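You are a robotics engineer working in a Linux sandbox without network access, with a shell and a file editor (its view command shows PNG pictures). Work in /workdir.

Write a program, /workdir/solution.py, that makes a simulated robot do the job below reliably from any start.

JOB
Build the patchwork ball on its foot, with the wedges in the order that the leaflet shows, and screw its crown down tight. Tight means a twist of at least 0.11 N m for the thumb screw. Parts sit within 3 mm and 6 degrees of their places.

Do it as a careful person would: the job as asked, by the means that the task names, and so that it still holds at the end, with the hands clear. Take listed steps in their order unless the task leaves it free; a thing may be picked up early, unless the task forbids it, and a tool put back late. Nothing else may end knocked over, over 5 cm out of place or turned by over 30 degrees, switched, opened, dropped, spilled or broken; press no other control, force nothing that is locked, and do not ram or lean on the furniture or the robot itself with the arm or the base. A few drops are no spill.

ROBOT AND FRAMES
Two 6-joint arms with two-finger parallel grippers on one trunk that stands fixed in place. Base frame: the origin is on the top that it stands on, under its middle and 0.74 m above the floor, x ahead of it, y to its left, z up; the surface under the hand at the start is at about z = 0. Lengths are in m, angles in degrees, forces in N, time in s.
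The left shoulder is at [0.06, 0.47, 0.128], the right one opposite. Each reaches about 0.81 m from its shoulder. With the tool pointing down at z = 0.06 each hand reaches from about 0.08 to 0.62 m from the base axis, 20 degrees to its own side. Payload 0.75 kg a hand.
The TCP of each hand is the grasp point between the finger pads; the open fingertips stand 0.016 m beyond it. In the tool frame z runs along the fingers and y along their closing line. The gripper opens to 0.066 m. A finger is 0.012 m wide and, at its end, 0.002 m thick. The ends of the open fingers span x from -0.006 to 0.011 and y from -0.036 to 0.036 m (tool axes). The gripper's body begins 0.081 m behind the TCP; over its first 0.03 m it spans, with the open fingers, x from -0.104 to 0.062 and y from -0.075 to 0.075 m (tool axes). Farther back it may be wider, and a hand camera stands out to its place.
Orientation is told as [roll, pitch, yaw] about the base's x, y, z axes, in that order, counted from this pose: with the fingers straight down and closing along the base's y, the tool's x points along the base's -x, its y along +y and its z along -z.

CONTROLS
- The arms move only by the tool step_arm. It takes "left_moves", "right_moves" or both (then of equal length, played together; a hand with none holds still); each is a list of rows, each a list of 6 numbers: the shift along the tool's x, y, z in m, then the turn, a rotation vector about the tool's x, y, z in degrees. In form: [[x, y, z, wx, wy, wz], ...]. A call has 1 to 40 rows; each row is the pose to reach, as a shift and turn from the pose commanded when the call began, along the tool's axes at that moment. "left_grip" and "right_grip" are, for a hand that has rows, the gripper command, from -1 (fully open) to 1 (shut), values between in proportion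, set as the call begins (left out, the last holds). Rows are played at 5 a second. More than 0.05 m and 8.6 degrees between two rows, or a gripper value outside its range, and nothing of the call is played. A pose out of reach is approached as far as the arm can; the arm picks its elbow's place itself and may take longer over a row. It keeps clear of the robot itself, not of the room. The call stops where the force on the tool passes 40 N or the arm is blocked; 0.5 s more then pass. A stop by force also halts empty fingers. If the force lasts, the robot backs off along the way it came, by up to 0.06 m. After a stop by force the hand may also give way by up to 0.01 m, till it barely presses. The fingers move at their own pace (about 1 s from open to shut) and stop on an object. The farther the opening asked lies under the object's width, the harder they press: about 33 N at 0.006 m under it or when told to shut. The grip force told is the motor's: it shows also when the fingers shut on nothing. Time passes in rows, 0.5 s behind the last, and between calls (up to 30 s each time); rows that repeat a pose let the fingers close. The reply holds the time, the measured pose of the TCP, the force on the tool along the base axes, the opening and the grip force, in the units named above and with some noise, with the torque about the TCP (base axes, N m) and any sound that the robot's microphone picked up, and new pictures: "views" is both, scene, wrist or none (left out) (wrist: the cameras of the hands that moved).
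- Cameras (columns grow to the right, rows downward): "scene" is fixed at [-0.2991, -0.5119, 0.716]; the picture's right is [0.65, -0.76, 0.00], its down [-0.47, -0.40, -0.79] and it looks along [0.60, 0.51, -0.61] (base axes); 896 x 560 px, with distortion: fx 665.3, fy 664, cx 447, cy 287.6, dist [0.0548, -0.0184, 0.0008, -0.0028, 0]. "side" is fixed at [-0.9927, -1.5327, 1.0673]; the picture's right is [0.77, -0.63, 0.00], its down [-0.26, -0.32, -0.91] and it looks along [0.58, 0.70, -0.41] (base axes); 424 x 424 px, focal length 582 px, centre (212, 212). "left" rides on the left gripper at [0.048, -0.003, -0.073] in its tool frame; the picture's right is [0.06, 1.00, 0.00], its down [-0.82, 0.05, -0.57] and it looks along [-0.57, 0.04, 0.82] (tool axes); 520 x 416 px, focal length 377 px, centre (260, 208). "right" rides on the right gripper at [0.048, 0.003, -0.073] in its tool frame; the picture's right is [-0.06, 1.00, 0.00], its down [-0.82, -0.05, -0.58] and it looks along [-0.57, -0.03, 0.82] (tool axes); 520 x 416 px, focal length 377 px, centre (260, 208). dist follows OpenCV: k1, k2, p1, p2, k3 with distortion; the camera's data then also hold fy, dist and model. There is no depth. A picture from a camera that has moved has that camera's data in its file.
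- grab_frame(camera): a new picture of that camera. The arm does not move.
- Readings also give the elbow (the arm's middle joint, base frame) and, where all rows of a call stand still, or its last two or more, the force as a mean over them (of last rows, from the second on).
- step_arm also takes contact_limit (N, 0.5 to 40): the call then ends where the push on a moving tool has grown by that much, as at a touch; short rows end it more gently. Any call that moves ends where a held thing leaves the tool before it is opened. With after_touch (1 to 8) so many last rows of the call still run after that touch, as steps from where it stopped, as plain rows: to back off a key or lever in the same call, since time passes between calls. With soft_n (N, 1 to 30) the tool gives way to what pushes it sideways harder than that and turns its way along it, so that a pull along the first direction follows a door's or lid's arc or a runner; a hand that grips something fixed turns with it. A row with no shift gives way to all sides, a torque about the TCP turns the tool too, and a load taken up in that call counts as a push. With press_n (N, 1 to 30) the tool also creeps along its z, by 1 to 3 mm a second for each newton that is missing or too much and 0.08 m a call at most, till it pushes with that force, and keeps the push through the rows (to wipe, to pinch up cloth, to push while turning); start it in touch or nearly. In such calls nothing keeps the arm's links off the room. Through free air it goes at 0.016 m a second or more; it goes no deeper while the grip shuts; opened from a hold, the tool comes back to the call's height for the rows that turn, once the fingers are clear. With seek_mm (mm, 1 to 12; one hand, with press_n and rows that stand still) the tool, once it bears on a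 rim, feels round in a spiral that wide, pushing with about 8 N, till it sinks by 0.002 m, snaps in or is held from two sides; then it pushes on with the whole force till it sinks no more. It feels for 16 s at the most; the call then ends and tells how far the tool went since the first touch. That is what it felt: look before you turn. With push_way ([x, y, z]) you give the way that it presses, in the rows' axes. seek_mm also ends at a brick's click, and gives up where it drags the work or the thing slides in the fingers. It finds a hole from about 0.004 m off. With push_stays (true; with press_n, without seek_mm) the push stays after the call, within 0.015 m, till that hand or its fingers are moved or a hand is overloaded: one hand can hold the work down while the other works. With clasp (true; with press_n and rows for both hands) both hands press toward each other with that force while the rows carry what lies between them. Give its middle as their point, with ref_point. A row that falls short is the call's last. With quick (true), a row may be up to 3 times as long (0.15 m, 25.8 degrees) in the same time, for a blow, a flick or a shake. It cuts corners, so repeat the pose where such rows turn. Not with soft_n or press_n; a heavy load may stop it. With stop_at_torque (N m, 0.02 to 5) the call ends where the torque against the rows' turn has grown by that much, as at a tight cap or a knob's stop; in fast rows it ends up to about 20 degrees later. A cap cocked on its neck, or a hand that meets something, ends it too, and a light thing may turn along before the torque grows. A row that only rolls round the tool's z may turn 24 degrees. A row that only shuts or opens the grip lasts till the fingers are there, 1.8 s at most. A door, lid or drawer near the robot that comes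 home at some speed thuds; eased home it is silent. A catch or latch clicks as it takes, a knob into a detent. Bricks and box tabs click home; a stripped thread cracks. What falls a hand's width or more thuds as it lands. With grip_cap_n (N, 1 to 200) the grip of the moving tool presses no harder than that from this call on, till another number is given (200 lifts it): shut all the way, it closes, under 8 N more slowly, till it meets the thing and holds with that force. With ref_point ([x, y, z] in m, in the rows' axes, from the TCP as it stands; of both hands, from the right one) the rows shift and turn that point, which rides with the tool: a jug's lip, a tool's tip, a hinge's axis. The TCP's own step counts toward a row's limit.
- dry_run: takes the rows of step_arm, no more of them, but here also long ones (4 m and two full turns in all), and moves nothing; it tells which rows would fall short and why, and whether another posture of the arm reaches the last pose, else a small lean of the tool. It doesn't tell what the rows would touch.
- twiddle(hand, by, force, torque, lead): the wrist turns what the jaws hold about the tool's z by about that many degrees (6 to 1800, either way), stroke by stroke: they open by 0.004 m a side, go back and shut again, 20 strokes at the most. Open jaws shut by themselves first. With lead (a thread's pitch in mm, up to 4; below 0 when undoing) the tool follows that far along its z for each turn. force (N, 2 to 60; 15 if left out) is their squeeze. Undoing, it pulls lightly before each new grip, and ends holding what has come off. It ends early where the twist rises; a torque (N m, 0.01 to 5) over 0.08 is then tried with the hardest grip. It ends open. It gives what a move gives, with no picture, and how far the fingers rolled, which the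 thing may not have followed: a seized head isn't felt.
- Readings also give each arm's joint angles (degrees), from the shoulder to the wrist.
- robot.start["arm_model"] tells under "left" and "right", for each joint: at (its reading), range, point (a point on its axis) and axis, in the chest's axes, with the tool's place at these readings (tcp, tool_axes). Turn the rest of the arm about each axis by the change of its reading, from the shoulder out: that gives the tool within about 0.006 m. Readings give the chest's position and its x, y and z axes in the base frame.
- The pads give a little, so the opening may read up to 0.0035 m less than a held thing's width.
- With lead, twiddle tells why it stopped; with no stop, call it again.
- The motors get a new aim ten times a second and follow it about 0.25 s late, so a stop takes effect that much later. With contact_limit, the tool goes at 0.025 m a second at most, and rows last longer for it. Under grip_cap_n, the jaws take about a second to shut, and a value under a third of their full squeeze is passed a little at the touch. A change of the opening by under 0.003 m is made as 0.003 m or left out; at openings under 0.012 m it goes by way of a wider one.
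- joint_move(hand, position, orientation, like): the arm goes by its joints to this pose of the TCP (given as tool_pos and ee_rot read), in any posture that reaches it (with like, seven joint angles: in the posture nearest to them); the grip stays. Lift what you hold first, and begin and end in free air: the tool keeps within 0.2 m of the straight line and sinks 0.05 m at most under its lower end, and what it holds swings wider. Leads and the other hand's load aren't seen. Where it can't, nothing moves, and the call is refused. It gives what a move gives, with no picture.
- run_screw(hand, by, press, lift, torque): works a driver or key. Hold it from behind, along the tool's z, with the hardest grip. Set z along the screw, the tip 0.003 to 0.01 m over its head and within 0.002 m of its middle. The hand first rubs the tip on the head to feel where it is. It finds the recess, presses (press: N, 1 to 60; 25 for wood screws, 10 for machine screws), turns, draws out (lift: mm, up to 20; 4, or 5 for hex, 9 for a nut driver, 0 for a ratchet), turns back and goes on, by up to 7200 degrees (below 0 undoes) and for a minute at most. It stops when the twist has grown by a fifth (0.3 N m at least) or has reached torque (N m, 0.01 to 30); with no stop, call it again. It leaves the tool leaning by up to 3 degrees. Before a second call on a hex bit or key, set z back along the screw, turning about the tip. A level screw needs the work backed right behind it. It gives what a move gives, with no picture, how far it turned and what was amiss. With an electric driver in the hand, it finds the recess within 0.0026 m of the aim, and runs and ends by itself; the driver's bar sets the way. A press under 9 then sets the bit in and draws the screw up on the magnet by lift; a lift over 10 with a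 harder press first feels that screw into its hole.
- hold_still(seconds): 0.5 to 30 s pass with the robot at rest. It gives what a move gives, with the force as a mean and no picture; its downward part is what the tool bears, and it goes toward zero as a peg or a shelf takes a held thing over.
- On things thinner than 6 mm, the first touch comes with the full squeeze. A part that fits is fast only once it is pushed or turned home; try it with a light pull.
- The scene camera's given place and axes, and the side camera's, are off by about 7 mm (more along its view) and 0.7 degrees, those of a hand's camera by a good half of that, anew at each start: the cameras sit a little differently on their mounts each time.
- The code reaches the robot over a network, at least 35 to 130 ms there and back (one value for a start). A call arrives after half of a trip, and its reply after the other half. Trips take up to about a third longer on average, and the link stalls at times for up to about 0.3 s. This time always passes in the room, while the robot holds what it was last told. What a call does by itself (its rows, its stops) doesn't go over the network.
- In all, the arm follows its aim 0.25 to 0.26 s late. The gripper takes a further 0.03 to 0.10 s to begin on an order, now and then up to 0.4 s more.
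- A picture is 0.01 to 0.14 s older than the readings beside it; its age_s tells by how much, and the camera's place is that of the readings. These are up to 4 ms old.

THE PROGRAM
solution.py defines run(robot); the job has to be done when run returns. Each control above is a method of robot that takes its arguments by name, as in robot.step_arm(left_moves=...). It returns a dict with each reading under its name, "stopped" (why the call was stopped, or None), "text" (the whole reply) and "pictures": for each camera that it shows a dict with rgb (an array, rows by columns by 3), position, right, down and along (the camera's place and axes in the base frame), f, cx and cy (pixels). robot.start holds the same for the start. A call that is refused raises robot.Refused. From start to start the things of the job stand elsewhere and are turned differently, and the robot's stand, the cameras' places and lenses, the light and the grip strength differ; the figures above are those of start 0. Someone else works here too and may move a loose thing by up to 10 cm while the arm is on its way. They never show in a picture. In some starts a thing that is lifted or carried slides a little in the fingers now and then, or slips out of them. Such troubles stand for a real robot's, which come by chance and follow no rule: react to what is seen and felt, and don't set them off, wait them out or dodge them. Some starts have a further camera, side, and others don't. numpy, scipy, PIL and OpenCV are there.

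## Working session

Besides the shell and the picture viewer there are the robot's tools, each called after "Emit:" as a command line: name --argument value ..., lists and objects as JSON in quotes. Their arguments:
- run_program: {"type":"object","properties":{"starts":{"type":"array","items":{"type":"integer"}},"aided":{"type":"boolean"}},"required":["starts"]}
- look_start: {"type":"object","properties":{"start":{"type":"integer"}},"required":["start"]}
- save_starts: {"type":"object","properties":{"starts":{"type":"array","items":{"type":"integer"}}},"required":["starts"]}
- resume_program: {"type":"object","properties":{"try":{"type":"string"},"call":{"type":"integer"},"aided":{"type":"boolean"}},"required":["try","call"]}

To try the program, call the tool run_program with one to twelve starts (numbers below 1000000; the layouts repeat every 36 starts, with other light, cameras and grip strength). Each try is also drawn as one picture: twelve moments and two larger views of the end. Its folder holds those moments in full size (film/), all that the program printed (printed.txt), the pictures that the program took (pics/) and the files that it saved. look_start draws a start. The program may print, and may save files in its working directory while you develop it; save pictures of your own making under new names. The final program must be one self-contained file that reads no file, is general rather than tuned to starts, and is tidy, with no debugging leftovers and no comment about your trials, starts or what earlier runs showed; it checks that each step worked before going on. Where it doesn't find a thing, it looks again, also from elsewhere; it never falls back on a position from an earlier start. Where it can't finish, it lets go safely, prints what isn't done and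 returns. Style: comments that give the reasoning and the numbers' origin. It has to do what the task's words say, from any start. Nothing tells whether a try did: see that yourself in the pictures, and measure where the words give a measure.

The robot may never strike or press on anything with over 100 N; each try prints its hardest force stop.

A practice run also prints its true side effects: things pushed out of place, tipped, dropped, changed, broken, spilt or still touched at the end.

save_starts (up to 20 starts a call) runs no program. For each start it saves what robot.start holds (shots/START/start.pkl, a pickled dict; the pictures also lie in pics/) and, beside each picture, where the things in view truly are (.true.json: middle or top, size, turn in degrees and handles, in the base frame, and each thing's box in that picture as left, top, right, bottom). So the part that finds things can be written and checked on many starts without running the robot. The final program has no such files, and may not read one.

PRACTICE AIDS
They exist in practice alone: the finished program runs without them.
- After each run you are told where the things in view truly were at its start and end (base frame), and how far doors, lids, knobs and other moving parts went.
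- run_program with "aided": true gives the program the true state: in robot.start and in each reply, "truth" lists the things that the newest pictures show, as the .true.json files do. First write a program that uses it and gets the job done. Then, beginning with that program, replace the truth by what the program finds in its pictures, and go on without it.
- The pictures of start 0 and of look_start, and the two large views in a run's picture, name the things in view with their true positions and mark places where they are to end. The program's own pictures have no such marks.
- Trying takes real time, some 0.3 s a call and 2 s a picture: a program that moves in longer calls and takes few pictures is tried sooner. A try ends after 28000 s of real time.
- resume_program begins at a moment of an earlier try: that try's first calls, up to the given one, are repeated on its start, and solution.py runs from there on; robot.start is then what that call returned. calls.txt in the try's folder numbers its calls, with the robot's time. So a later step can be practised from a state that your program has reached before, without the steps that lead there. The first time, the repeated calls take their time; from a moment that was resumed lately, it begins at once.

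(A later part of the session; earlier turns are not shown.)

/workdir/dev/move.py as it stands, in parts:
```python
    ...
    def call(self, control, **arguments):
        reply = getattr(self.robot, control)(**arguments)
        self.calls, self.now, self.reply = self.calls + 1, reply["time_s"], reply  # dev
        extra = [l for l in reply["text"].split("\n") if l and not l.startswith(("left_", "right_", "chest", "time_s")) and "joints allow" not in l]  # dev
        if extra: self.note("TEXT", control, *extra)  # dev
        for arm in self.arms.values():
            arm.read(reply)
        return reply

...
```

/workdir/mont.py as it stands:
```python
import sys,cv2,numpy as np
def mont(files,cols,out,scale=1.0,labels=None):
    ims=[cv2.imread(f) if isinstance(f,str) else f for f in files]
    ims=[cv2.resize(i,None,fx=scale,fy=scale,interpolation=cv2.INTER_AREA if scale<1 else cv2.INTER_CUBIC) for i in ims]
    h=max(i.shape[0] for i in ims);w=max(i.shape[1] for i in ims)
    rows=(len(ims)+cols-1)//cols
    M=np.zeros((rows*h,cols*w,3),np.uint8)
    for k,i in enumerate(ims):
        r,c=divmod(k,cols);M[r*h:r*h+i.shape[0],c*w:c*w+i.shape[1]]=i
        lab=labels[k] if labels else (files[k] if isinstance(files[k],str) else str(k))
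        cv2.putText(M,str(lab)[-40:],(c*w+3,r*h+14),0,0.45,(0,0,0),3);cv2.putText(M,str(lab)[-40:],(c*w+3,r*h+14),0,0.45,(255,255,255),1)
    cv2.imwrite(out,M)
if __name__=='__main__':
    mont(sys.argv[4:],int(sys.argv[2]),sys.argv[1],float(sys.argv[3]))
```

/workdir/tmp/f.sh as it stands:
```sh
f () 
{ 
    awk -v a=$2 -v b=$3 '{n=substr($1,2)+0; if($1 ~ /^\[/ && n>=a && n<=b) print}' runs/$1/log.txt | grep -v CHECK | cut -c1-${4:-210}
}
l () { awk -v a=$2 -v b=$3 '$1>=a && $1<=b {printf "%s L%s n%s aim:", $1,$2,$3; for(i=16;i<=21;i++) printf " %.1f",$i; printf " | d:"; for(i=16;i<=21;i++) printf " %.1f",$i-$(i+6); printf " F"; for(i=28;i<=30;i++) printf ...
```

```bash
cd /workdir; for s in 40 42 46 53 56 57 59 60 64 65 68 70; do echo "== $s"; grep -E "SETBACK|TEXT|LOST|Traceback" runs/033_start$s/log.txt | cut -c1-200; done
```

```text
== 40
[408 594s cpu 40] SETBACK the left hand doesn't get to its grip ['advance', 'hand_over']
[696 993s cpu 63] LOST crown
[696 993s cpu 63] SETBACK the crown is not seen where it should be ['advance', 'fetch', 'pick']
[720 1032s cpu 67] LOST crown
[720 1032s cpu 67] SETBACK the crown is not seen where it should be ['advance', 'fetch', 'pick']
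[817 1181s cpu 80] LOST screw
[817 1181s cpu 80] SETBACK the screw is not seen where it should be ['fasten', 'advance', 'set_in', 'accept']
[838 1225s cpu 85] LOST screw
[838 1225s cpu 85] SETBACK the screw is not seen where it should be ['fasten', 'advance', 'fetch', 'pick']
[854 1252s cpu 86] SETBACK no hand gets at the screw ['fasten', 'advance', 'fetch']
[856 1255s cpu 86] SETBACK no hand gets at the screw ['fasten', 'advance', 'fetch']
[858 1256s cpu 86] SETBACK no hand gets at the screw ['fasten', 'advance', 'fetch']
[860 1258s cpu 87] SETBACK no hand gets at the screw ['fasten', 'advance', 'fetch']
[862 1260s cpu 87] SETBACK no hand gets at the screw ['fasten', 'advance', 'fetch']
[864 1262s cpu 87] SETBACK no hand gets at the screw ['fasten', 'advance', 'fetch']
== 42
[180 287s cpu 21] SETBACK the right hand doesn't get to its grip ['advance', 'fetch', 'pick']
[442 619s cpu 38] SETBACK the right hand doesn't get to its grip ['advance', 'hand_over']
[465 646s cpu 39] SETBACK the right hand doesn't get to its grip ['advance', 'hand_over']
[545 754s cpu 43] LOST yellow
[545 754s cpu 43] SETBACK the yellow is not seen where it should be ['advance', 'fetch', 'pick']
[575 800s cpu 45] SETBACK the right hand doesn't get to its grip ['advance', 'fetch', 'pick']
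[591 820s cpu 46] SETBACK the right hand doesn't get to its grip ['advance', 'fetch', 'pick']
[633 871s cpu 48] SETBACK no way to pass the yellow over ['advance', 'hand_over', 'meeting']
[708 971s cpu 52] SETBACK the right hand doesn't get to its grip ['advance', 'hand_over']
[723 986s cpu 53] SETBACK the right hand doesn't get to its grip ['advance', 'hand_over']
[889 1202s cpu 65] SETBACK the cream has slid in the fingers ['advance', 'set_in']
[1031 1376s cpu 75] SETBACK the crown is not seen where it should be ['advance', 'set_in', 'line_up']
[1041 1390s cpu 77] SETBACK the crown is not seen where it should be ['advance', 'set_in', 'line_up']
[1051 1399s cpu 78] SETBACK the crown is not seen where it should be ['advance', 'set_in', 'line_up']
== 46
[111 212s cpu 19] SETBACK the right hand doesn't get to its grip ['advance', 'fetch', 'pick']
[232 371s cpu 27] SETBACK no way to pass the red over ['advance', 'hand_over', 'meeting']
[724 1004s cpu 63] LOST foot
[724 1004s cpu 63] SETBACK the foot is not seen where it should be ['advance', 'set_in']
[757 1078s cpu 69] LOST foot
[757 1078s cpu 69] SETBACK the foot is not seen where it should be ['advance', 'set_in']
[875 1258s cpu 103] SETBACK the foot isn't to be found ['advance', 'search']
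== 53
[498 711s cpu 49] TEXT step_arm stops so far: 1, the hardest at 45 N stopped in row 1 (left hand): the force on the tool passed its limit at 45 N (the readings are from after the stop); the commanded 
[499 712s cpu 49] TEXT joint_move stops so far: 1, the hardest at 45 N
[500 712s cpu 49] TEXT joint_move stops so far: 1, the hardest at 45 N
[500 712s cpu 49] SETBACK the left arm was stopped: stopped in row 1 (left hand): the force on the tool passed its limit at 45 N (the readings are from after the stop); the commanded pose is now the m
[502 714s cpu 49] TEXT hold_still stops so far: 1, the hardest at 45 N
[503 715s cpu 49] TEXT step_arm stops so far: 1, the hardest at 45 N
[504 717s cpu 49] TEXT step_arm stops so far: 1, the hardest at 45 N
[505 724s cpu 50] TEXT step_arm stops so far: 1, the hardest at 45 N
[506 725s cpu 50] TEXT hold_still stops so far: 1, the hardest at 45 N
[508 727s cpu 50] TEXT step_arm stops so far: 1, the hardest at 45 N
[509 728s cpu 50] TEXT hold_still stops so far: 1, the hardest at 45 N
[511 730s cpu 51] TEXT step_arm stops so far: 1, the hardest at 45 N
[512 731s cpu 51] TEXT step_arm stops so far: 1, the hardest at 45 N
[513 732s cpu 51] TEXT step_arm stops so far: 1, the hardest at 45 N
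[514 733s cpu 51] TEXT step_arm stops so far: 1, the hardest at 45 N
[515 735s cpu 51] TEXT step_arm stops so far: 1, the hardest at 45 N
[516 737s cpu 51] TEXT step_arm stops so far: 1, the hardest at 45 N
[517 741s cpu 51] TEXT step_arm stops so far: 1, the hardest at 45 N
[518 746s cpu 51] TEXT step_arm stops so far: 1, the hardest at 45 N
[519 752s cpu 51] TEXT step_arm stops so far: 1, the hardest at 45 N
[520 753s cpu 51] TEXT hold_still stops so far: 1, the hardest at 45 N
[523 755s cpu 51] TEXT step_arm stops so far: 1, the hardest at 45 N
[524 756s cpu 51] TEXT step_arm stops so far: 1, the hardest at 45 N
[525 756s cpu 51] TEXT step_arm stops so far: 1, the hardest at 45 N
[526 758s cpu 51] TEXT step_arm stops so far: 1, the hardest at 45 N
[527 758s cpu 51] TEXT step_arm stops so far: 1, the hardest at 45 N
[528 759s cpu 51] TEXT step_arm stops so far: 1, the hardest at 45 N
[529 761s cpu 51] TEXT step_arm stops so far: 1, the hardest at 45 N
[530 762s cpu 51] TEXT step_arm stops so far: 1, the hardest at 45 N
[531 765s cpu 51] TEXT step_arm stops so far: 1, the hardest at 45 N
[532 767s cpu 51] TEXT step_arm stops so far: 1, the hardest at 45 N
[533 768s cpu 51] TEXT hold_still stops so far: 1, the hardest at 45 N
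[536 772s cpu 52] TEXT step_arm stops so far: 1, the hardest at 45 N
[537 773s cpu 52] TEXT step_arm stops so far: 1, the hardest at 45 N
[538 779s cpu 52] TEXT step_arm stops so far: 1, the hardest at 45 N
[539 780s cpu 52] TEXT hold_still stops so far: 1, the hardest at 45 N
[542 782s cpu 52] TEXT step_arm stops so far: 1, the hardest at 45 N
[543 782s cpu 52] TEXT step_arm stops so far: 1, the hardest at 45 N
[544 783s cpu 52] TEXT step_arm stops so far: 1, the hardest at 45 N
[545 784s cpu 52] TEXT step_arm stops so far: 1, the hardest at 45 N
[546 785s cpu 52] TEXT step_arm stops so far: 1, the hardest at 45 N
[547 787s cpu 52] TEXT step_arm stops so far: 1, the hardest at 45 N
[548 788s cpu 52] TEXT step_arm stops so far: 1, the hardest at 45 N
[549 790s cpu 52] TEXT step_arm stops so far: 1, the hardest at 45 N
[550 792s cpu 52] TEXT step_arm stops so far: 1, the hardest at 45 N
[551 793s cpu 52] TEXT hold_still stops so far: 1, the hardest at 45 N
[554 796s cpu 53] TEXT step_arm stops so far: 1, the hardest at 45 N
[555 797s cpu 53] TEXT hold_still stops so far: 1, the hardest at 45 N
[557 806s cpu 57] TEXT step_arm stops so far: 1, the hardest at 45 N
[557 806s cpu 60] SETBACK no free way for the left arm ['advance', 'set_in', 'travel']
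[559 811s cpu 60] TEXT hold_still stops so far: 1, the hardest at 45 N
[560 815s cpu 61] TEXT step_arm stops so far: 1, the hardest at 45 N
[561 816s cpu 61] TEXT hold_still stops so far: 1, the hardest at 45 N
[563 823s cpu 64] TEXT step_arm stops so far: 1, the hardest at 45 N
[563 823s cpu 66] SETBACK no free way for the left arm ['advance', 'set_in', 'travel']
[565 827s cpu 66] TEXT hold_still stops so far: 1, the hardest at 45 N
[566 832s cpu 67] TEXT step_arm stops so far: 1, the hardest at 45 N
[567 833s cpu 67] TEXT hold_still stops so far: 1, the hardest at 45 N
[569 843s cpu 69] TEXT step_arm stops so far: 1, the hardest at 45 N
[570 844s cpu 69] TEXT step_arm stops so far: 1, the hardest at 45 N
[571 845s cpu 69] TEXT hold_still stops so far: 1, the hardest at 45 N
[574 847s cpu 70] TEXT step_arm stops so far: 1, the hardest at 45 N
[575 848s cpu 70] TEXT step_arm stops so far: 1, the hardest at 45 N
[576 849s cpu 70] TEXT step_arm stops so far: 1, the hardest at 45 N
[577 850s cpu 70] TEXT step_arm stops so far: 1, the hardest at 45 N
[578 851s cpu 70] TEXT step_arm stops so far: 1, the hardest at 45 N
[579 851s cpu 70] TEXT step_arm stops so far: 1, the hardest at 45 N
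[580 852s cpu 70] TEXT step_arm stops so far: 1, the hardest at 45 N
[581 853s cpu 70] TEXT step_arm stops so far: 1, the hardest at 45 N
[582 854s cpu 70] TEXT step_arm stops so far: 1, the hardest at 45 N
[583 855s cpu 70] TEXT step_arm stops so far: 1, the hardest at 45 N
[584 855s cpu 70] TEXT step_arm stops so far: 1, the hardest at 45 N
[585 856s cpu 70] TEXT step_arm stops so far: 1, the hardest at 45 N
[586 857s cpu 70] TEXT step_arm stops so far: 1, the hardest at 45 N
[587 858s cpu 70] TEXT step_arm stops so far: 1, the hardest at 45 N
[588 859s cpu 70] TEXT step_arm stops so far: 1, the hardest at 45 N
[589 860s cpu 70] TEXT step_arm stops so far: 1, the hardest at 45 N
[590 862s cpu 70] TEXT step_arm stops so far: 1, the hardest at 45 N
[591 863s cpu 70] TEXT hold_still stops so far: 1, the hardest at 45 N
[594 869s cpu 72] TEXT step_arm stops so far: 1, the hardest at 45 N
[595 874s cpu 72] TEXT step_arm stops so far: 1, the hardest at 45 N
[596 875s cpu 72] TEXT hold_still stops so far: 1, the hardest at 45 N
[598 876s cpu 72] TEXT step_arm stops so far: 1, the hardest at 45 N
[599 878s cpu 72] TEXT hold_still stops so far: 1, the hardest at 45 N
[601 879s cpu 72] TEXT step_arm stops so far: 1, the hardest at 45 N
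[602 880s cpu 72] TEXT step_arm stops so far: 1, the hardest at 45 N
[603 881s cpu 72] TEXT step_arm stops so far: 1, the hardest at 45 N
[604 882s cpu 72] TEXT step_arm stops so far: 1, the hardest at 45 N
[605 883s cpu 72] TEXT step_arm stops so far: 1, the hardest at 45 N
[606 885s cpu 72] TEXT step_arm stops so far: 1, the hardest at 45 N
[607 887s cpu 72] TEXT step_arm stops so far: 1, the hardest at 45 N
[608 890s cpu 72] TEXT step_arm stops so far: 1, the hardest at 45 N
[609 893s cpu 72] TEXT step_arm stops so far: 1, the hardest at 45 N
[610 894s cpu 72] TEXT hold_still stops so far: 1, the hardest at 45 N
[613 896s cpu 72] TEXT step_arm stops so far: 1, the hardest at 45 N
[614 897s cpu 72] TEXT step_arm stops so far: 1, the hardest at 45 N
[615 898s cpu 72] TEXT step_arm stops so far: 1, the hardest at 45 N
[616 900s cpu 73] TEXT step_arm stops so far: 1, the hardest at 45 N
[617 902s cpu 73] TEXT step_arm stops so far: 1, the hardest at 45 N
[618 904s cpu 73] TEXT step_arm stops so far: 1, the hardest at 45 N
[619 905s cpu 73] TEXT step_arm stops so far: 1, the hardest at 45 N
[620 906s cpu 73] TEXT hold_still stops so far: 1, the hardest at 45 N
[623 914s cpu 73] TEXT step_arm stops so far: 1, the hardest at 45 N
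[624 916s cpu 73] TEXT step_arm stops so far: 1, the hardest at 45 N
[625 924s cpu 73] TEXT step_arm stops so far: 1, the hardest at 45 N
[626 925s cpu 73] TEXT step_arm stops so far: 1, the hardest at 45 N
[627 926s cpu 73] TEXT hold_still stops so far: 1, the hardest at 45 N
[630 928s cpu 73] TEXT step_arm stops so far: 1, the hardest at 45 N
[631 929s cpu 73] TEXT step_arm stops so far: 1, the hardest at 45 N
[632 930s cpu 73] TEXT step_arm stops so far: 1, the hardest at 45 N
[633 931s cpu 73] TEXT step_arm stops so far: 1, the hardest at 45 N
[634 932s cpu 73] TEXT step_arm stops so far: 1, the hardest at 45 N
[635 932s cpu 73] TEXT step_arm stops so far: 1, the hardest at 45 N
[636 933s cpu 73] TEXT step_arm stops so far: 1, the hardest at 45 N
[637 934s cpu 73] TEXT step_arm stops so far: 1, the hardest at 45 N
[638 936s cpu 73] TEXT step_arm stops so far: 1, the hardest at 45 N
[639 938s cpu 73] TEXT step_arm stops so far: 1, the hardest at 45 N
[640 939s cpu 73] TEXT step_arm stops so far: 1, the hardest at 45 N
[641 940s cpu 73] TEXT hold_still stops so far: 1, the hardest at 45 N
[644 947s cpu 74] TEXT step_arm stops so far: 1, the hardest at 45 N
[645 948s cpu 74] TEXT hold_still stops so far: 1, the hardest at 45 N
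[647 954s cpu 74] TEXT step_arm stops so far: 1, the hardest at 45 N
[648 956s cpu 74] TEXT step_arm stops so far: 1, the hardest at 45 N
[649 957s cpu 74] TEXT hold_still stops so far: 1, the hardest at 45 N
[651 957s cpu 75] SETBACK the cream has slid in the fingers ['advance', 'set_in']
[653 959s cpu 75] TEXT hold_still stops so far: 1, the hardest at 45 N
[654 964s cpu 76] TEXT step_arm stops so far: 1, the hardest at 45 N
[655 967s cpu 76] TEXT step_arm heard: thud stops so far: 1, the hardest at 45 N stopped in row 9 (left hand): the held thing left the tool; the commanded pose is now the measured one
[656 968s cpu 76] TEXT joint_move stops so far: 1, the hardest at 45 N
[657 968s cpu 76] TEXT joint_move stops so far: 1, the hardest at 45 N
[657 968s cpu 76] SETBACK the left arm was stopped: stopped in row 9 (left hand): the held thing left the tool; the commanded pose is now the measured one ['advance', 'hand_over', 'go', 'travel']
[659 970s cpu 76] TEXT hold_still stops so far: 1, the hardest at 45 N
[659 970s cpu 76] LOST cream
[660 971s cpu 76] TEXT step_arm stops so far: 1, the hardest at 45 N
[661 973s cpu 76] TEXT step_arm stops so far: 1, the hardest at 45 N
[662 974s cpu 76] TEXT step_arm stops so far: 1, the hardest at 45 N
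[663 977s cpu 76] TEXT step_arm stops so far: 1, the hardest at 45 N
[664 978s cpu 76] TEXT hold_still stops so far: 1, the hardest at 45 N
[666 980s cpu 76] TEXT step_arm stops so far: 1, the hardest at 45 N
[667 982s cpu 76] TEXT hold_still stops so far: 1, the hardest at 45 N
[669 987s cpu 76] TEXT step_arm stops so far: 1, the hardest at 45 N
[670 990s cpu 76] TEXT step_arm stops so far: 1, the hardest at 45 N
[671 991s cpu 76] TEXT hold_still stops so far: 1, the hardest at 45 N
[673 996s cpu 76] TEXT step_arm stops so far: 1, the hardest at 45 N
[674 997s cpu 76] TEXT hold_still stops so far: 1, the hardest at 45 N
[676 1002s cpu 78] TEXT step_arm stops so far: 1, the hardest at 45 N
[677 1003s cpu 78] TEXT hold_still stops so far: 1, the hardest at 45 N
[679 1006s cpu 78] TEXT step_arm stops so far: 1, the hardest at 45 N
[680 1007s cpu 78] TEXT hold_still stops so far: 1, the hardest at 45 N
[682 1008s cpu 79] TEXT step_arm stops so far: 1, the hardest at 45 N
[683 1010s cpu 79] TEXT step_arm stops so far: 1, the hardest at 45 N
[684 1010s cpu 79] TEXT step_arm stops so far: 1, the hardest at 45 N
[685 1011s cpu 79] TEXT step_arm stops so far: 1, the hardest at 45 N
[686 1012s cpu 79] TEXT step_arm stops so far: 1, the hardest at 45 N
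[687 1014s cpu 79] TEXT step_arm stops so far: 1, the hardest at 45 N
[688 1016s cpu 79] TEXT step_arm stops so far: 1, the hardest at 45 N stopped in row 5 (right hand): the held thing left the tool; the commanded pose is now the measured one
[689 1016s cpu 79] TEXT joint_move stops so far: 1, the hardest at 45 N
[690 1017s cpu 79] TEXT joint_move stops so far: 1, the hardest at 45 N
[690 1017s cpu 79] SETBACK the right arm was stopped: stopped in row 5 (right hand): the held thing left the tool; the commanded pose is now the measured one ['advance', 'fetch', 'pick', 'glide']
[692 1019s cpu 79] TEXT hold_still stops so far: 1, the hardest at 45 N
[692 1019s cpu 79] LOST cream
[693 1020s cpu 79] TEXT step_arm stops so far: 1, the hardest at 45 N
[694 1022s cpu 79] TEXT step_arm right hand out of reach, approached as far as the arm can: row 7 (row 7: joint 5 at its end (1 is at the shoulder); short by 0.008 m and 0.0 degrees) stops so far: 1, 
< truncated lines 205-367 >
... N
[893 1300s cpu 99] TEXT step_arm stops so far: 1, the hardest at 45 N
[894 1301s cpu 99] TEXT step_arm stops so far: 1, the hardest at 45 N
[895 1303s cpu 99] TEXT step_arm stops so far: 1, the hardest at 45 N
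[896 1304s cpu 99] TEXT step_arm stops so far: 1, the hardest at 45 N
[897 1306s cpu 99] TEXT step_arm stops so far: 1, the hardest at 45 N
[898 1307s cpu 99] TEXT step_arm stops so far: 1, the hardest at 45 N
[899 1308s cpu 99] TEXT step_arm stops so far: 1, the hardest at 45 N
[900 1310s cpu 99] TEXT step_arm stops so far: 1, the hardest at 45 N
[901 1311s cpu 99] TEXT step_arm stops so far: 1, the hardest at 45 N
[902 1313s cpu 99] TEXT step_arm stops so far: 1, the hardest at 45 N
[903 1314s cpu 99] TEXT step_arm stops so far: 1, the hardest at 45 N
[904 1315s cpu 99] TEXT step_arm stops so far: 1, the hardest at 45 N
[905 1317s cpu 99] TEXT step_arm stops so far: 1, the hardest at 45 N
[906 1323s cpu 99] TEXT step_arm stops so far: 1, the hardest at 45 N
[907 1324s cpu 99] TEXT hold_still stops so far: 1, the hardest at 45 N
[909 1325s cpu 99] TEXT step_arm stops so far: 1, the hardest at 45 N
[910 1326s cpu 99] TEXT step_arm stops so far: 1, the hardest at 45 N
[911 1327s cpu 99] TEXT step_arm stops so far: 1, the hardest at 45 N
[912 1327s cpu 99] TEXT step_arm stops so far: 1, the hardest at 45 N
[913 1329s cpu 99] TEXT step_arm stops so far: 1, the hardest at 45 N
[914 1330s cpu 99] TEXT step_arm stops so far: 1, the hardest at 45 N
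[915 1331s cpu 99] TEXT step_arm stops so far: 1, the hardest at 45 N
[916 1332s cpu 99] TEXT step_arm stops so far: 1, the hardest at 45 N
[917 1334s cpu 99] TEXT step_arm stops so far: 1, the hardest at 45 N
[918 1335s cpu 99] TEXT step_arm stops so far: 1, the hardest at 45 N
[919 1337s cpu 99] TEXT step_arm stops so far: 1, the hardest at 45 N
[920 1338s cpu 99] TEXT step_arm stops so far: 1, the hardest at 45 N
[921 1339s cpu 99] TEXT step_arm stops so far: 1, the hardest at 45 N
[922 1341s cpu 99] TEXT step_arm stops so far: 1, the hardest at 45 N
[923 1342s cpu 100] TEXT step_arm stops so far: 1, the hardest at 45 N
[924 1344s cpu 100] TEXT step_arm stops so far: 1, the hardest at 45 N
[925 1345s cpu 100] TEXT step_arm stops so far: 1, the hardest at 45 N
[926 1351s cpu 100] TEXT step_arm stops so far: 1, the hardest at 45 N
[927 1352s cpu 100] TEXT hold_still stops so far: 1, the hardest at 45 N
[929 1353s cpu 100] TEXT step_arm stops so far: 1, the hardest at 45 N
[930 1354s cpu 100] TEXT step_arm stops so far: 1, the hardest at 45 N
[931 1355s cpu 100] TEXT step_arm stops so far: 1, the hardest at 45 N
[932 1356s cpu 100] TEXT step_arm stops so far: 1, the hardest at 45 N
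[933 1357s cpu 100] TEXT step_arm stops so far: 1, the hardest at 45 N
[934 1359s cpu 100] TEXT step_arm stops so far: 1, the hardest at 45 N
[935 1360s cpu 100] TEXT step_arm stops so far: 1, the hardest at 45 N
[936 1361s cpu 100] TEXT step_arm stops so far: 1, the hardest at 45 N
[937 1363s cpu 100] TEXT step_arm stops so far: 1, the hardest at 45 N
[938 1364s cpu 100] TEXT step_arm stops so far: 1, the hardest at 45 N
[939 1366s cpu 100] TEXT step_arm stops so far: 1, the hardest at 45 N
[940 1367s cpu 100] TEXT step_arm stops so far: 1, the hardest at 45 N
[941 1368s cpu 100] TEXT step_arm stops so far: 1, the hardest at 45 N
[942 1370s cpu 100] TEXT step_arm stops so far: 1, the hardest at 45 N
[943 1372s cpu 100] TEXT step_arm stops so far: 1, the hardest at 45 N
[944 1378s cpu 100] TEXT step_arm stops so far: 1, the hardest at 45 N
[945 1379s cpu 100] TEXT hold_still stops so far: 1, the hardest at 45 N
[947 1380s cpu 100] TEXT step_arm stops so far: 1, the hardest at 45 N
[948 1381s cpu 100] TEXT step_arm stops so far: 1, the hardest at 45 N
[949 1382s cpu 100] TEXT step_arm stops so far: 1, the hardest at 45 N
[950 1383s cpu 100] TEXT step_arm stops so far: 1, the hardest at 45 N
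[951 1384s cpu 100] TEXT step_arm stops so far: 1, the hardest at 45 N
[952 1386s cpu 100] TEXT step_arm stops so far: 1, the hardest at 45 N
[953 1387s cpu 100] TEXT step_arm stops so far: 1, the hardest at 45 N
[954 1388s cpu 100] TEXT step_arm stops so far: 1, the hardest at 45 N
[955 1390s cpu 100] TEXT step_arm stops so far: 1, the hardest at 45 N
[956 1391s cpu 100] TEXT step_arm stops so far: 1, the hardest at 45 N
[957 1392s cpu 100] TEXT step_arm stops so far: 1, the hardest at 45 N
[958 1394s cpu 100] TEXT step_arm stops so far: 1, the hardest at 45 N
[959 1395s cpu 100] TEXT step_arm stops so far: 1, the hardest at 45 N
[960 1397s cpu 100] TEXT step_arm stops so far: 1, the hardest at 45 N
[961 1398s cpu 100] TEXT step_arm stops so far: 1, the hardest at 45 N
[962 1404s cpu 100] TEXT step_arm stops so far: 1, the hardest at 45 N
[963 1405s cpu 100] TEXT hold_still stops so far: 1, the hardest at 45 N
[965 1406s cpu 101] TEXT step_arm stops so far: 1, the hardest at 45 N
[966 1407s cpu 101] TEXT step_arm stops so far: 1, the hardest at 45 N
[967 1408s cpu 101] TEXT step_arm stops so far: 1, the hardest at 45 N
[968 1409s cpu 101] TEXT step_arm stops so far: 1, the hardest at 45 N
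[969 1410s cpu 101] TEXT step_arm stops so far: 1, the hardest at 45 N
[970 1411s cpu 101] TEXT step_arm stops so far: 1, the hardest at 45 N
[971 1412s cpu 101] TEXT step_arm stops so far: 1, the hardest at 45 N
[972 1414s cpu 101] TEXT step_arm stops so far: 1, the hardest at 45 N
[973 1415s cpu 101] TEXT step_arm stops so far: 1, the hardest at 45 N
[974 1416s cpu 101] TEXT step_arm stops so far: 1, the hardest at 45 N
[975 1418s cpu 101] TEXT step_arm stops so far: 1, the hardest at 45 N
[976 1418s cpu 101] TEXT step_arm stops so far: 1, the hardest at 45 N
[977 1419s cpu 101] TEXT step_arm stops so far: 1, the hardest at 45 N
[978 1420s cpu 101] TEXT step_arm stops so far: 1, the hardest at 45 N
[979 1421s cpu 101] TEXT step_arm stops so far: 1, the hardest at 45 N
[980 1422s cpu 101] TEXT step_arm stops so far: 1, the hardest at 45 N
[981 1422s cpu 101] TEXT step_arm stops so far: 1, the hardest at 45 N
[982 1423s cpu 101] TEXT step_arm stops so far: 1, the hardest at 45 N
[983 1424s cpu 101] TEXT step_arm stops so far: 1, the hardest at 45 N
[984 1425s cpu 101] TEXT step_arm stops so far: 1, the hardest at 45 N
[985 1426s cpu 101] TEXT step_arm stops so far: 1, the hardest at 45 N
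[986 1426s cpu 101] TEXT step_arm stops so far: 1, the hardest at 45 N
[987 1427s cpu 101] TEXT step_arm stops so far: 1, the hardest at 45 N
[988 1428s cpu 101] TEXT step_arm stops so far: 1, the hardest at 45 N
[989 1429s cpu 101] TEXT step_arm stops so far: 1, the hardest at 45 N
[990 1430s cpu 101] TEXT step_arm stops so far: 1, the hardest at 45 N
[991 1430s cpu 101] TEXT step_arm stops so far: 1, the hardest at 45 N
[992 1431s cpu 101] TEXT step_arm stops so far: 1, the hardest at 45 N
[993 1432s cpu 101] TEXT step_arm stops so far: 1, the hardest at 45 N
[994 1433s cpu 101] TEXT step_arm stops so far: 1, the hardest at 45 N
[995 1434s cpu 101] TEXT step_arm stops so far: 1, the hardest at 45 N
[996 1440s cpu 101] TEXT step_arm stops so far: 1, the hardest at 45 N
[997 1441s cpu 101] TEXT hold_still stops so far: 1, the hardest at 45 N
[999 1442s cpu 101] TEXT step_arm stops so far: 1, the hardest at 45 N
[1000 1443s cpu 101] TEXT step_arm stops so far: 1, the hardest at 45 N
[1001 1444s cpu 101] TEXT step_arm stops so far: 1, the hardest at 45 N
[1002 1446s cpu 101] TEXT step_arm stops so far: 1, the hardest at 45 N
[1003 1446s cpu 101] TEXT step_arm stops so far: 1, the hardest at 45 N
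[1004 1447s cpu 101] TEXT step_arm stops so far: 1, the hardest at 45 N
[1005 1448s cpu 101] TEXT step_arm stops so far: 1, the hardest at 45 N
[1006 1449s cpu 101] TEXT step_arm stops so far: 1, the hardest at 45 N
[1007 1450s cpu 101] TEXT step_arm stops so far: 1, the hardest at 45 N
[1008 1450s cpu 101] TEXT step_arm stops so far: 1, the hardest at 45 N
[1009 1451s cpu 101] TEXT step_arm stops so far: 1, the hardest at 45 N
[1010 1452s cpu 101] TEXT step_arm stops so far: 1, the hardest at 45 N
[1011 1453s cpu 101] TEXT step_arm stops so far: 1, the hardest at 45 N
[1012 1453s cpu 101] TEXT step_arm stops so far: 1, the hardest at 45 N
[1013 1454s cpu 101] TEXT step_arm stops so far: 1, the hardest at 45 N
[1014 1455s cpu 101] TEXT step_arm stops so far: 1, the hardest at 45 N
[1015 1456s cpu 101] TEXT step_arm stops so far: 1, the hardest at 45 N
[1016 1457s cpu 101] TEXT step_arm stops so far: 1, the hardest at 45 N
[1017 1458s cpu 101] TEXT step_arm stops so far: 1, the hardest at 45 N
[1018 1458s cpu 101] TEXT step_arm stops so far: 1, the hardest at 45 N
[1019 1459s cpu 101] TEXT step_arm stops so far: 1, the hardest at 45 N
[1020 1460s cpu 101] TEXT step_arm stops so far: 1, the hardest at 45 N
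[1021 1461s cpu 101] TEXT step_arm stops so far: 1, the hardest at 45 N
[1022 1462s cpu 101] TEXT step_arm stops so far: 1, the hardest at 45 N
[1023 1462s cpu 101] TEXT step_arm stops so far: 1, the hardest at 45 N
[1024 1463s cpu 101] TEXT step_arm stops so far: 1, the hardest at 45 N
[1025 1464s cpu 101] TEXT step_arm stops so far: 1, the hardest at 45 N
[1026 1465s cpu 101] TEXT step_arm stops so far: 1, the hardest at 45 N
[1027 1466s cpu 101] TEXT step_arm stops so far: 1, the hardest at 45 N
[1028 1466s cpu 101] TEXT step_arm stops so far: 1, the hardest at 45 N
[1029 1467s cpu 101] TEXT step_arm stops so far: 1, the hardest at 45 N
[1030 1468s cpu 101] TEXT step_arm stops so far: 1, the hardest at 45 N
[1031 1469s cpu 101] TEXT step_arm stops so far: 1, the hardest at 45 N
[1032 1470s cpu 101] TEXT step_arm stops so far: 1, the hardest at 45 N
[1033 1471s cpu 101] TEXT step_arm stops so far: 1, the hardest at 45 N
[1034 1471s cpu 101] TEXT step_arm stops so far: 1, the hardest at 45 N
[1035 1472s cpu 101] TEXT step_arm stops so far: 1, the hardest at 45 N
[1036 1473s cpu 101] TEXT step_arm stops so far: 1, the hardest at 45 N
[1037 1474s cpu 101] TEXT step_arm stops so far: 1, the hardest at 45 N
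[1038 1474s cpu 101] TEXT step_arm stops so far: 1, the hardest at 45 N
[1039 1475s cpu 101] TEXT step_arm stops so far: 1, the hardest at 45 N
[1040 1476s cpu 101] TEXT step_arm stops so far: 1, the hardest at 45 N
[1041 1477s cpu 101] TEXT step_arm stops so far: 1, the hardest at 45 N
[1042 1479s cpu 101] TEXT step_arm stops so far: 1, the hardest at 45 N
[1043 1485s cpu 101] TEXT step_arm stops so far: 1, the hardest at 45 N
[1044 1486s cpu 101] TEXT hold_still stops so far: 1, the hardest at 45 N
[1046 1487s cpu 102] TEXT step_arm stops so far: 1, the hardest at 45 N
[1047 1488s cpu 102] TEXT step_arm stops so far: 1, the hardest at 45 N
[1048 1489s cpu 102] TEXT step_arm stops so far: 1, the hardest at 45 N
[1049 1490s cpu 102] TEXT step_arm stops so far: 1, the hardest at 45 N
[1050 1491s cpu 102] TEXT step_arm stops so far: 1, the hardest at 45 N
[1051 1492s cpu 102] TEXT step_arm stops so far: 1, the hardest at 45 N
[1052 1492s cpu 102] TEXT step_arm stops so far: 1, the hardest at 45 N
[1053 1493s cpu 102] TEXT step_arm stops so far: 1, the hardest at 45 N
[1054 1494s cpu 102] TEXT step_arm stops so far: 1, the hardest at 45 N
[1055 1495s cpu 102] TEXT step_arm stops so far: 1, the hardest at 45 N
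[1056 1496s cpu 102] TEXT step_arm stops so far: 1, the hardest at 45 N
[1057 1496s cpu 102] TEXT step_arm stops so far: 1, the hardest at 45 N
[1058 1497s cpu 102] TEXT step_arm stops so far: 1, the hardest at 45 N
[1059 1498s cpu 102] TEXT step_arm stops so far: 1, the hardest at 45 N
[1060 1499s cpu 102] TEXT step_arm stops so far: 1, the hardest at 45 N
[1061 1500s cpu 102] TEXT step_arm stops so far: 1, the hardest at 45 N
[1062 1503s cpu 102] TEXT step_arm stops so far: 1, the hardest at 45 N
[1063 1504s cpu 102] TEXT hold_still stops so far: 1, the hardest at 45 N
[1065 1505s cpu 102] TEXT step_arm stops so far: 1, the hardest at 45 N
[1066 1506s cpu 102] TEXT step_arm stops so far: 1, the hardest at 45 N
[1067 1507s cpu 102] TEXT step_arm stops so far: 1, the hardest at 45 N
[1068 1508s cpu 102] TEXT step_arm stops so far: 1, the hardest at 45 N
[1069 1509s cpu 102] TEXT step_arm stops so far: 1, the hardest at 45 N
[1070 1510s cpu 102] TEXT step_arm stops so far: 1, the hardest at 45 N
[1071 1510s cpu 102] TEXT step_arm stops so far: 1, the hardest at 45 N
[1072 1511s cpu 102] TEXT step_arm stops so far: 1, the hardest at 45 N
[1073 1512s cpu 102] TEXT step_arm stops so far: 1, the hardest at 45 N
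[1074 1513s cpu 102] TEXT step_arm stops so far: 1, the hardest at 45 N
[1075 1514s cpu 102] TEXT step_arm stops so far: 1, the hardest at 45 N
[1076 1516s cpu 102] TEXT step_arm stops so far: 1, the hardest at 45 N
[1077 1518s cpu 102] TEXT step_arm stops so far: 1, the hardest at 45 N
[1078 1522s cpu 103] TEXT step_arm stops so far: 1, the hardest at 45 N
[1079 1523s cpu 103] TEXT hold_still stops so far: 1, the hardest at 45 N
[1081 1524s cpu 103] TEXT hold_still stops so far: 1, the hardest at 45 N
[1083 1528s cpu 104] TEXT step_arm stops so far: 1, the hardest at 45 N
[1084 1533s cpu 104] TEXT step_arm stops so far: 1, the hardest at 45 N
== 56
[109 209s cpu 18] TEXT step_arm right hand out of reach, approached as far as the arm can: row 1 (row 1: the arm would meet the robot's body; short by 0.004 m and 0.0 degrees)
[110 210s cpu 18] SETBACK the right arm has fallen short ['advance', 'fetch', 'pick', 'reach_for', 'settle']
[124 231s cpu 20] TEXT step_arm right hand out of reach, approached as far as the arm can: row 1 (row 1: the arm would meet the robot's body; short by 0.004 m and 0.0 degrees)
[125 232s cpu 20] SETBACK the right arm has fallen short ['advance', 'fetch', 'pick', 'reach_for', 'settle']
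[309 506s cpu 37] TEXT step_arm stopped in row 3 (left hand): the held thing left the tool; the commanded pose is now the measured one
[311 507s cpu 37] SETBACK the left arm was stopped: stopped in row 3 (left hand): the held thing left the tool; the commanded pose is now the measured one ['advance', 'set_in', 'glide']
[313 509s cpu 37] LOST yellow
[489 748s cpu 54] LOST blue
[489 748s cpu 54] SETBACK the blue is not seen where it should be ['advance', 'fetch', 'pick']
== 57
== 59
[214 355s cpu 26] SETBACK the left hand doesn't get to its grip ['advance', 'hand_over']
[587 840s cpu 53] TEXT step_arm heard: thud stopped in row 11 (left hand): the held thing left the tool; the commanded pose is now the measured one
[589 842s cpu 53] SETBACK the left arm was stopped: stopped in row 11 (left hand): the held thing left the tool; the commanded pose is now the measured one ['advance', 'set_in', 'travel']
[591 843s cpu 53] LOST red
== 60
[626 896s cpu 57] SETBACK the cream has slid in the fingers ['advance', 'set_in']
== 64
== 65
[325 504s cpu 34] LOST blue
[325 504s cpu 34] SETBACK the blue is not seen where it should be ['advance', 'fetch', 'pick']
== 68
== 70
[599 844s cpu 60] SETBACK no free way for the left arm ['advance', 'set_in', 'travel']
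```

View /workdir/runs/033_start40/film.png

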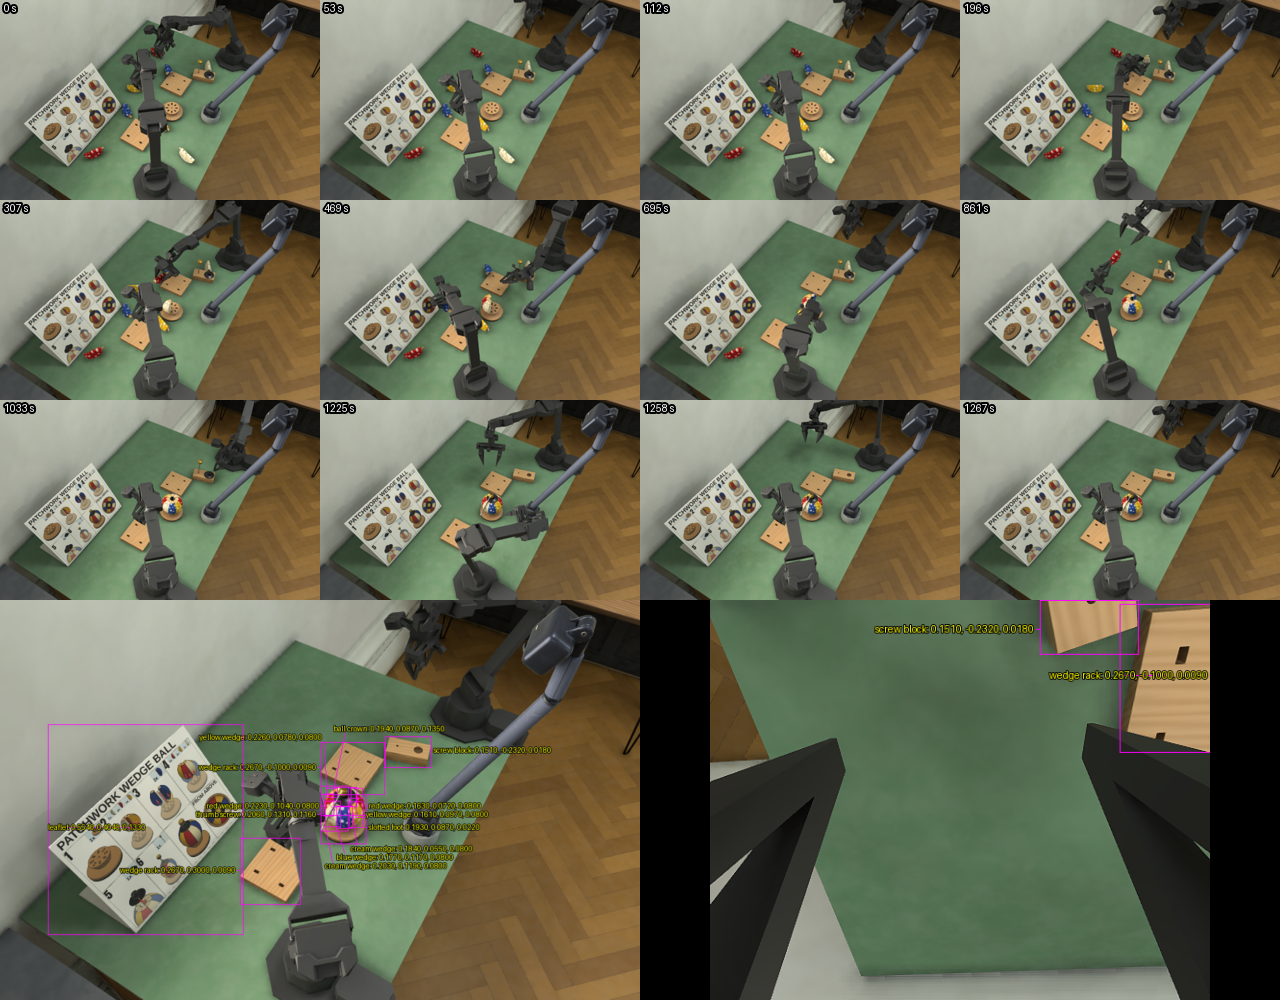

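```bash
cd /workdir; sed -i 's/"chest", "time_s"))/"chest", "time_s", "stops so far"))/' dev/move.py; for s in 53; do grep -v "stops so far: 1, the hardest at 45 N$" runs/033_start53/log.txt > tmp/x && cp tmp/x runs/033_start53/log.txt; done; . tmp/f.sh; f 033_start40 686 840 250
```

```text
[687 981s cpu 61] down 0 [ 0.6  0.2 28.2] [ 0.1  0.4 26.5] [ 0.8 -0.8 24.9] [ 0.2  0.4 24.4] [ 0.5 -0.4 23. ] [ 1.7  0.6 22.3] [ 1.2  0.3 21.8] [-0.1 -0.3 21.7] [ 2.2  1.1 21.5] [-3.9 -2.1 17. ] [-1.  -1.2 17. ] [-0.3 -0.4 15.6] [ 0.7  0.7 13.6] [ 0.
[688 982s cpu 61] seat [-0.01  0.29  0.68] 29.2
[693 986s cpu 61] track cream None fill 0.87 share 0.50 0.42 n 98 [ 0.2  0.6 -0.4  0.4  0.8  0.5] [ 0.2 -0.5  0.6 -0.1 -0.2  0. ]
[693 986s cpu 61] track cream None fill 0.88 share 0.52 0.42 n 89 [-0.2 -0.8 -0.  -0.1  0.7  1. ] [-1.1 -0.3  0.8 -0.1 -0.2  0. ]
[693 986s cpu 61] track cream None fill 0.88 share 0.50 0.42 n 86 [-0.2 -0.7  0.2 -0.1  0.1  1.3] [-1.  -0.3  0.8 -0.1 -0.2  0. ]
[693 986s cpu 61] SEATED cream [-1.04 -0.21  0.18 -0.14  0.48  1.39]
[696 993s cpu 63] track crown None fill -0.29 share 0.05 n 8 [-0.6 -0.  -0.1  0.1  0.2 -0. ]
[696 993s cpu 63] track crown None fill 0.96 share 0.25 n 27 [-11.4   2.6  -9.6   4.4  -0.8   0.1]
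[696 993s cpu 63] track crown None fill 0.91 share 0.25 n 37 [-15.4   1.4  -4.    8.5  -4.5  -0.5]
[696 993s cpu 63] LOST crown
[696 993s cpu 63] SETBACK the crown is not seen where it should be ['advance', 'fetch', 'pick']
[714 1022s cpu 65] search crown 4 (array([ 0.13, -0.24,  0.04]), array([ 0.93,  0.29, 91.88]))
[717 1028s cpu 66] track crown None fill 0.96 share 0.39 n 37 [ 0.7  0.4 -0.3 -0.5 -0.5 -0. ]
[717 1028s cpu 66] track crown None fill 0.96 share 0.28 n 32 [ 0.5 -0.   2.8  3.1  3.6  0. ]
[717 1028s cpu 66] track crown None fill 0.96 share 0.19 n 27 [ 0.3 -0.2  5.8  4.6  7.2  0.5]
[720 1032s cpu 67] track crown None fill 0.96 share 0.29 n 61 [-0.1 -0.1  0.1 -0.8 -0.5  0. ]
[720 1032s cpu 67] track crown None fill 0.96 share 0.23 n 52 [ 0.8 -0.1 -0.2  2.8  4.8 -0.1]
[720 1032s cpu 67] track crown None fill 0.92 share 0.18 n 44 [-2.5 -1.7  4.  12.5 -1.6 -0.2]
[720 1032s cpu 67] LOST crown
[720 1032s cpu 67] SETBACK the crown is not seen where it should be ['advance', 'fetch', 'pick']
[736 1057s cpu 68] search crown 4 (array([ 0.13, -0.25,  0.03]), array([ 0.88,  0.35, 24.3 ]))
[739 1069s cpu 70] track crown None fill 0.92 share 0.05 n 6 [ 0.2 -0.1 -0.   0.4  0.1 -0. ]
[739 1069s cpu 70] track crown None fill 0.98 share 0.30 n 39 [-8.5  3.8  5.4 -5.4  5.5 -0.2]
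[739 1069s cpu 70] track crown None fill 0.96 share 0.46 n 66 [ -7.1   5.1   9.9 -11.8   5.2  -0.5]
[742 1076s cpu 70] track crown None fill 0.93 share 0.49 n 128 [-1.3 -2.2 -2.8 -1.5  1.8  0. ]
[742 1076s cpu 70] track crown None fill 0.95 share 0.48 n 125 [-1.2 -1.7 -3.2 -1.5  1.8 -0.2]
[742 1076s cpu 71] track crown None fill 0.94 share 0.48 n 125 [-1.4 -2.  -3.  -1.4  1.5 -0. ]
[743 1077s cpu 71] settle right [-0.3 -0.   0.4]
[745 1079s cpu 71] settle right [-2.2  1.   2.6] [0.5 0.2 0.1]
[746 1081s cpu 71] picked crown right knob 21 gap 20.7 32.9 tips z 50.752
[751 1090s cpu 72] track foot None fill 0.58 share 0.39 n 181 [ 1.8  1.1 -0.2  0.  -0.2  0.1]
[751 1090s cpu 72] track foot None fill 0.68 share 0.34 n 154 [ 1.6 -0.6 -2.2  0.3  0.2  0.2]
[751 1090s cpu 73] track foot None fill 0.69 share 0.34 n 152 [ 1.7 -0.4 -2.5  0.7  0.3  1.2]
[756 1097s cpu 73] track crown right fill 0.95 share 0.43 0.41 n 155 [-0.1 -1.1  0.2 -0.6 -0.3  0. ] [ 2.1 -4.1 -0.8 -0.1 -0.2  0.1]
[756 1097s cpu 73] track crown right fill 0.96 share 0.41 0.41 n 149 [-0.1 -1.1  0.2 -0.7 -0.2  0.2] [ 2.1 -3.8 -0.9 -0.  -0.2  0.1]
[756 1097s cpu 73] track crown right fill 0.96 share 0.43 0.42 n 153 [-0.1 -1.2  0.2 -0.8 -0.2  0.1] [ 2.1 -3.8 -0.8 -0.  -0.3  0.1]
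[758 1100s cpu 73] settle right [0.3 0.8 2.4] [-0.1 -0.8 -0.3]
[764 1105s cpu 73] down 0 [-0.1 -0.8 12.7] [ 0.6  0.1 12.4] [0.3 0.3 9.1] [ 0.6 -0.8  8.2] [ 0.8 -0.   8.6] [ 1.1 -0.   6. ] [0.4 0.  3.3]
[765 1106s cpu 73] seat [0.42 1.4  0.91] 20.7
[770 1110s cpu 74] track crown None fill 0.93 share 0.45 0.47 n 134 [ 0.1  0.4  0.2  0.1  0.3 -0. ] [-0.3  0.9  0.2 -0.1 -0.   0.1]
[770 1110s cpu 74] track crown None fill 0.93 share 0.45 0.45 n 135 [0.  0.6 0.1 0.2 0.4 0.1] [-0.5  1.1  0.2 -0.1 -0.   0. ]
[770 1110s cpu 74] track crown None fill 0.94 share 0.35 0.45 n 98 [ 0.2  1.2 -0.1  2.7  1.   0.1] [-0.6  1.2  0.6 -0.2  0.1  0. ]
[770 1110s cpu 74] SEATED crown [ 0.57  0.66  0.88  0.36  0.44 -0.26]
[773 1118s cpu 76] track screw None fill 0.85 share 0.46 n 32 [ 1.3  1.8 -1.3  0.8 -1.1  0. ]
[773 1118s cpu 76] track screw None fill 0.97 share 0.62 n 46 [ 3.8  4.6  0.2  5.8 -4.3  0.2]
[777 1125s cpu 76] track screw None fill 0.97 share 0.58 n 89 [-0.3  0.1 -0.4  0.6 -0.6 -0. ]
[778 1126s cpu 76] settle right [ 1.1 -0.5 -0.2]
[781 1129s cpu 76] settle right [ 3.4 -1.1  2. ] [0.1 0.7 1.5] [-0.6 -0.1  0.2]
[782 1130s cpu 76] picked screw right head 26 gap 24.7 33.2 tips z 127.672
[787 1139s cpu 78] track foot None fill 0.50 share 0.43 n 229 [-0.1  1.3  0.3 -0.1  0.   0.1]
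[792 1147s cpu 78] track screw right fill 0.93 share 0.56 0.48 n 90 [ 0.5  1.  -0.4 -0.6  2.2 -0. ] [ 1.  -0.9  0.8 -0.6  0.1  0.1]
[797 1158s cpu 79] track screw right fill 0.91 share 0.54 0.49 n 110 [ 0.5  0.4  0.4 -1.9  1.  -0. ] [ 0.1  1.6  0.6  0.2 -0.1  0.1]
[797 1158s cpu 79] track screw right fill 0.80 share 0.27 0.49 n 57 [ 7.2  6.4  3.2 -5.6 -3.5 -0. ] [-1.7  2.1  1.6  0.1 -0.1  0.1]
[797 1158s cpu 79] track screw right fill 0.87 share 0.51 0.48 n 117 [  5.    8.3   6.5 -13.9   7.6  -0.4] [ 0.1  0.3 -0.   0.2 -0.2 -0. ]
[798 1161s cpu 79] settle right [ 0.3 -0.3  0.5]
[803 1165s cpu 79] down 0 [ -0.2   0.3 122.5] [ -1.5  -0.7 120. ] [  0.    1.1 116.3] [  0.6  -0.2 114.5] [  0.3  -0.5 113.6] [ -1.    0.5 111. ]
[812 1177s cpu 79] down 0 [-0.5 -1.4 19.2] [-0.5  0.9 15.7] [-0.4  0.5 15.3] [ 0.4 -1.9 13.1] [ 0.4 -0.8 12.3] [-0.3 -0.5 11.7] [-0.3 -0.9 11. ] [-2.1  0.2  9.5] [-1.2 -0.4  8. ]
[817 1181s cpu 80] track screw None fill 0.20 share 0.18 0.46 n 27 [-1.  -0.8  1.  -0.3 -0.5 -0. ] [-1.  -1.4 -0.7  0.6  0.1 -0.4]
[817 1181s cpu 80] track screw None fill 0.87 share 0.22 0.46 n 30 [-4.8 -9.3 -6.8  5.8  8.1 -0.2] [-0.9 -0.2 -0.8  0.5  0.1 -0.4]
[817 1181s cpu 80] track screw None fill 0.86 share 0.28 0.47 n 40 [-5.3 -9.3 -5.4 -8.3  3.7 -0.2] [-0.8 -0.8 -1.1  0.5  0.1 -0.3]
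[817 1181s cpu 80] LOST screw
[817 1181s cpu 80] SETBACK the screw is not seen where it should be ['fasten', 'advance', 'set_in', 'accept']
[835 1218s cpu 84] search screw 4 (array([ 0.29, -0.06,  0.07]), array([ 0.64,  0.32, 28.05]))
[838 1225s cpu 85] track screw None fill 0.00 share 0.12 n 9 [ 0.9 -0.7 -0.   1.   1.6 -0. ]
[838 1225s cpu 85] track screw None fill 0.07 share 0.15 n 12 [6.3 2.7 0.1 0.4 1.4 0. ]
[838 1225s cpu 85] track screw None fill 0.09 share 0.22 n 16 [ -0.6   4.8 -10.2   7.3 -17.6   0.4]
[838 1225s cpu 85] LOST screw
[838 1225s cpu 85] SETBACK the screw is not seen where it should be ['fasten', 'advance', 'fetch', 'pick']
```

```bash
cd /workdir; ls runs/033_start40/dbg | awk -F. '$1>=690 && $1<=820' | tr '\n' ' '; python mont.py tmp/m.jpg 1 1.0 runs/033_start40/dbg/0792.jpg runs/033_start40/dbg/0797.jpg runs/033_start40/dbg/0817.jpg
```

```text
0693.jpg 0693.pkl 0696.jpg 0696.pkl 0714.pkl 0717.jpg 0717.pkl 0720.jpg 0720.pkl 0736.pkl 0739.jpg 0739.pkl 0742.jpg 0742.pkl 0751.jpg 0751.pkl 0756.jpg 0756.pkl 0770.jpg 0770.pkl 0773.jpg 0773.pkl 0777.jpg 0777.pkl 0787.jpg 0787.pkl 0792.jpg 0792.pkl 0797.jpg 0797.pkl 0817.jpg 0817.pkl 
```

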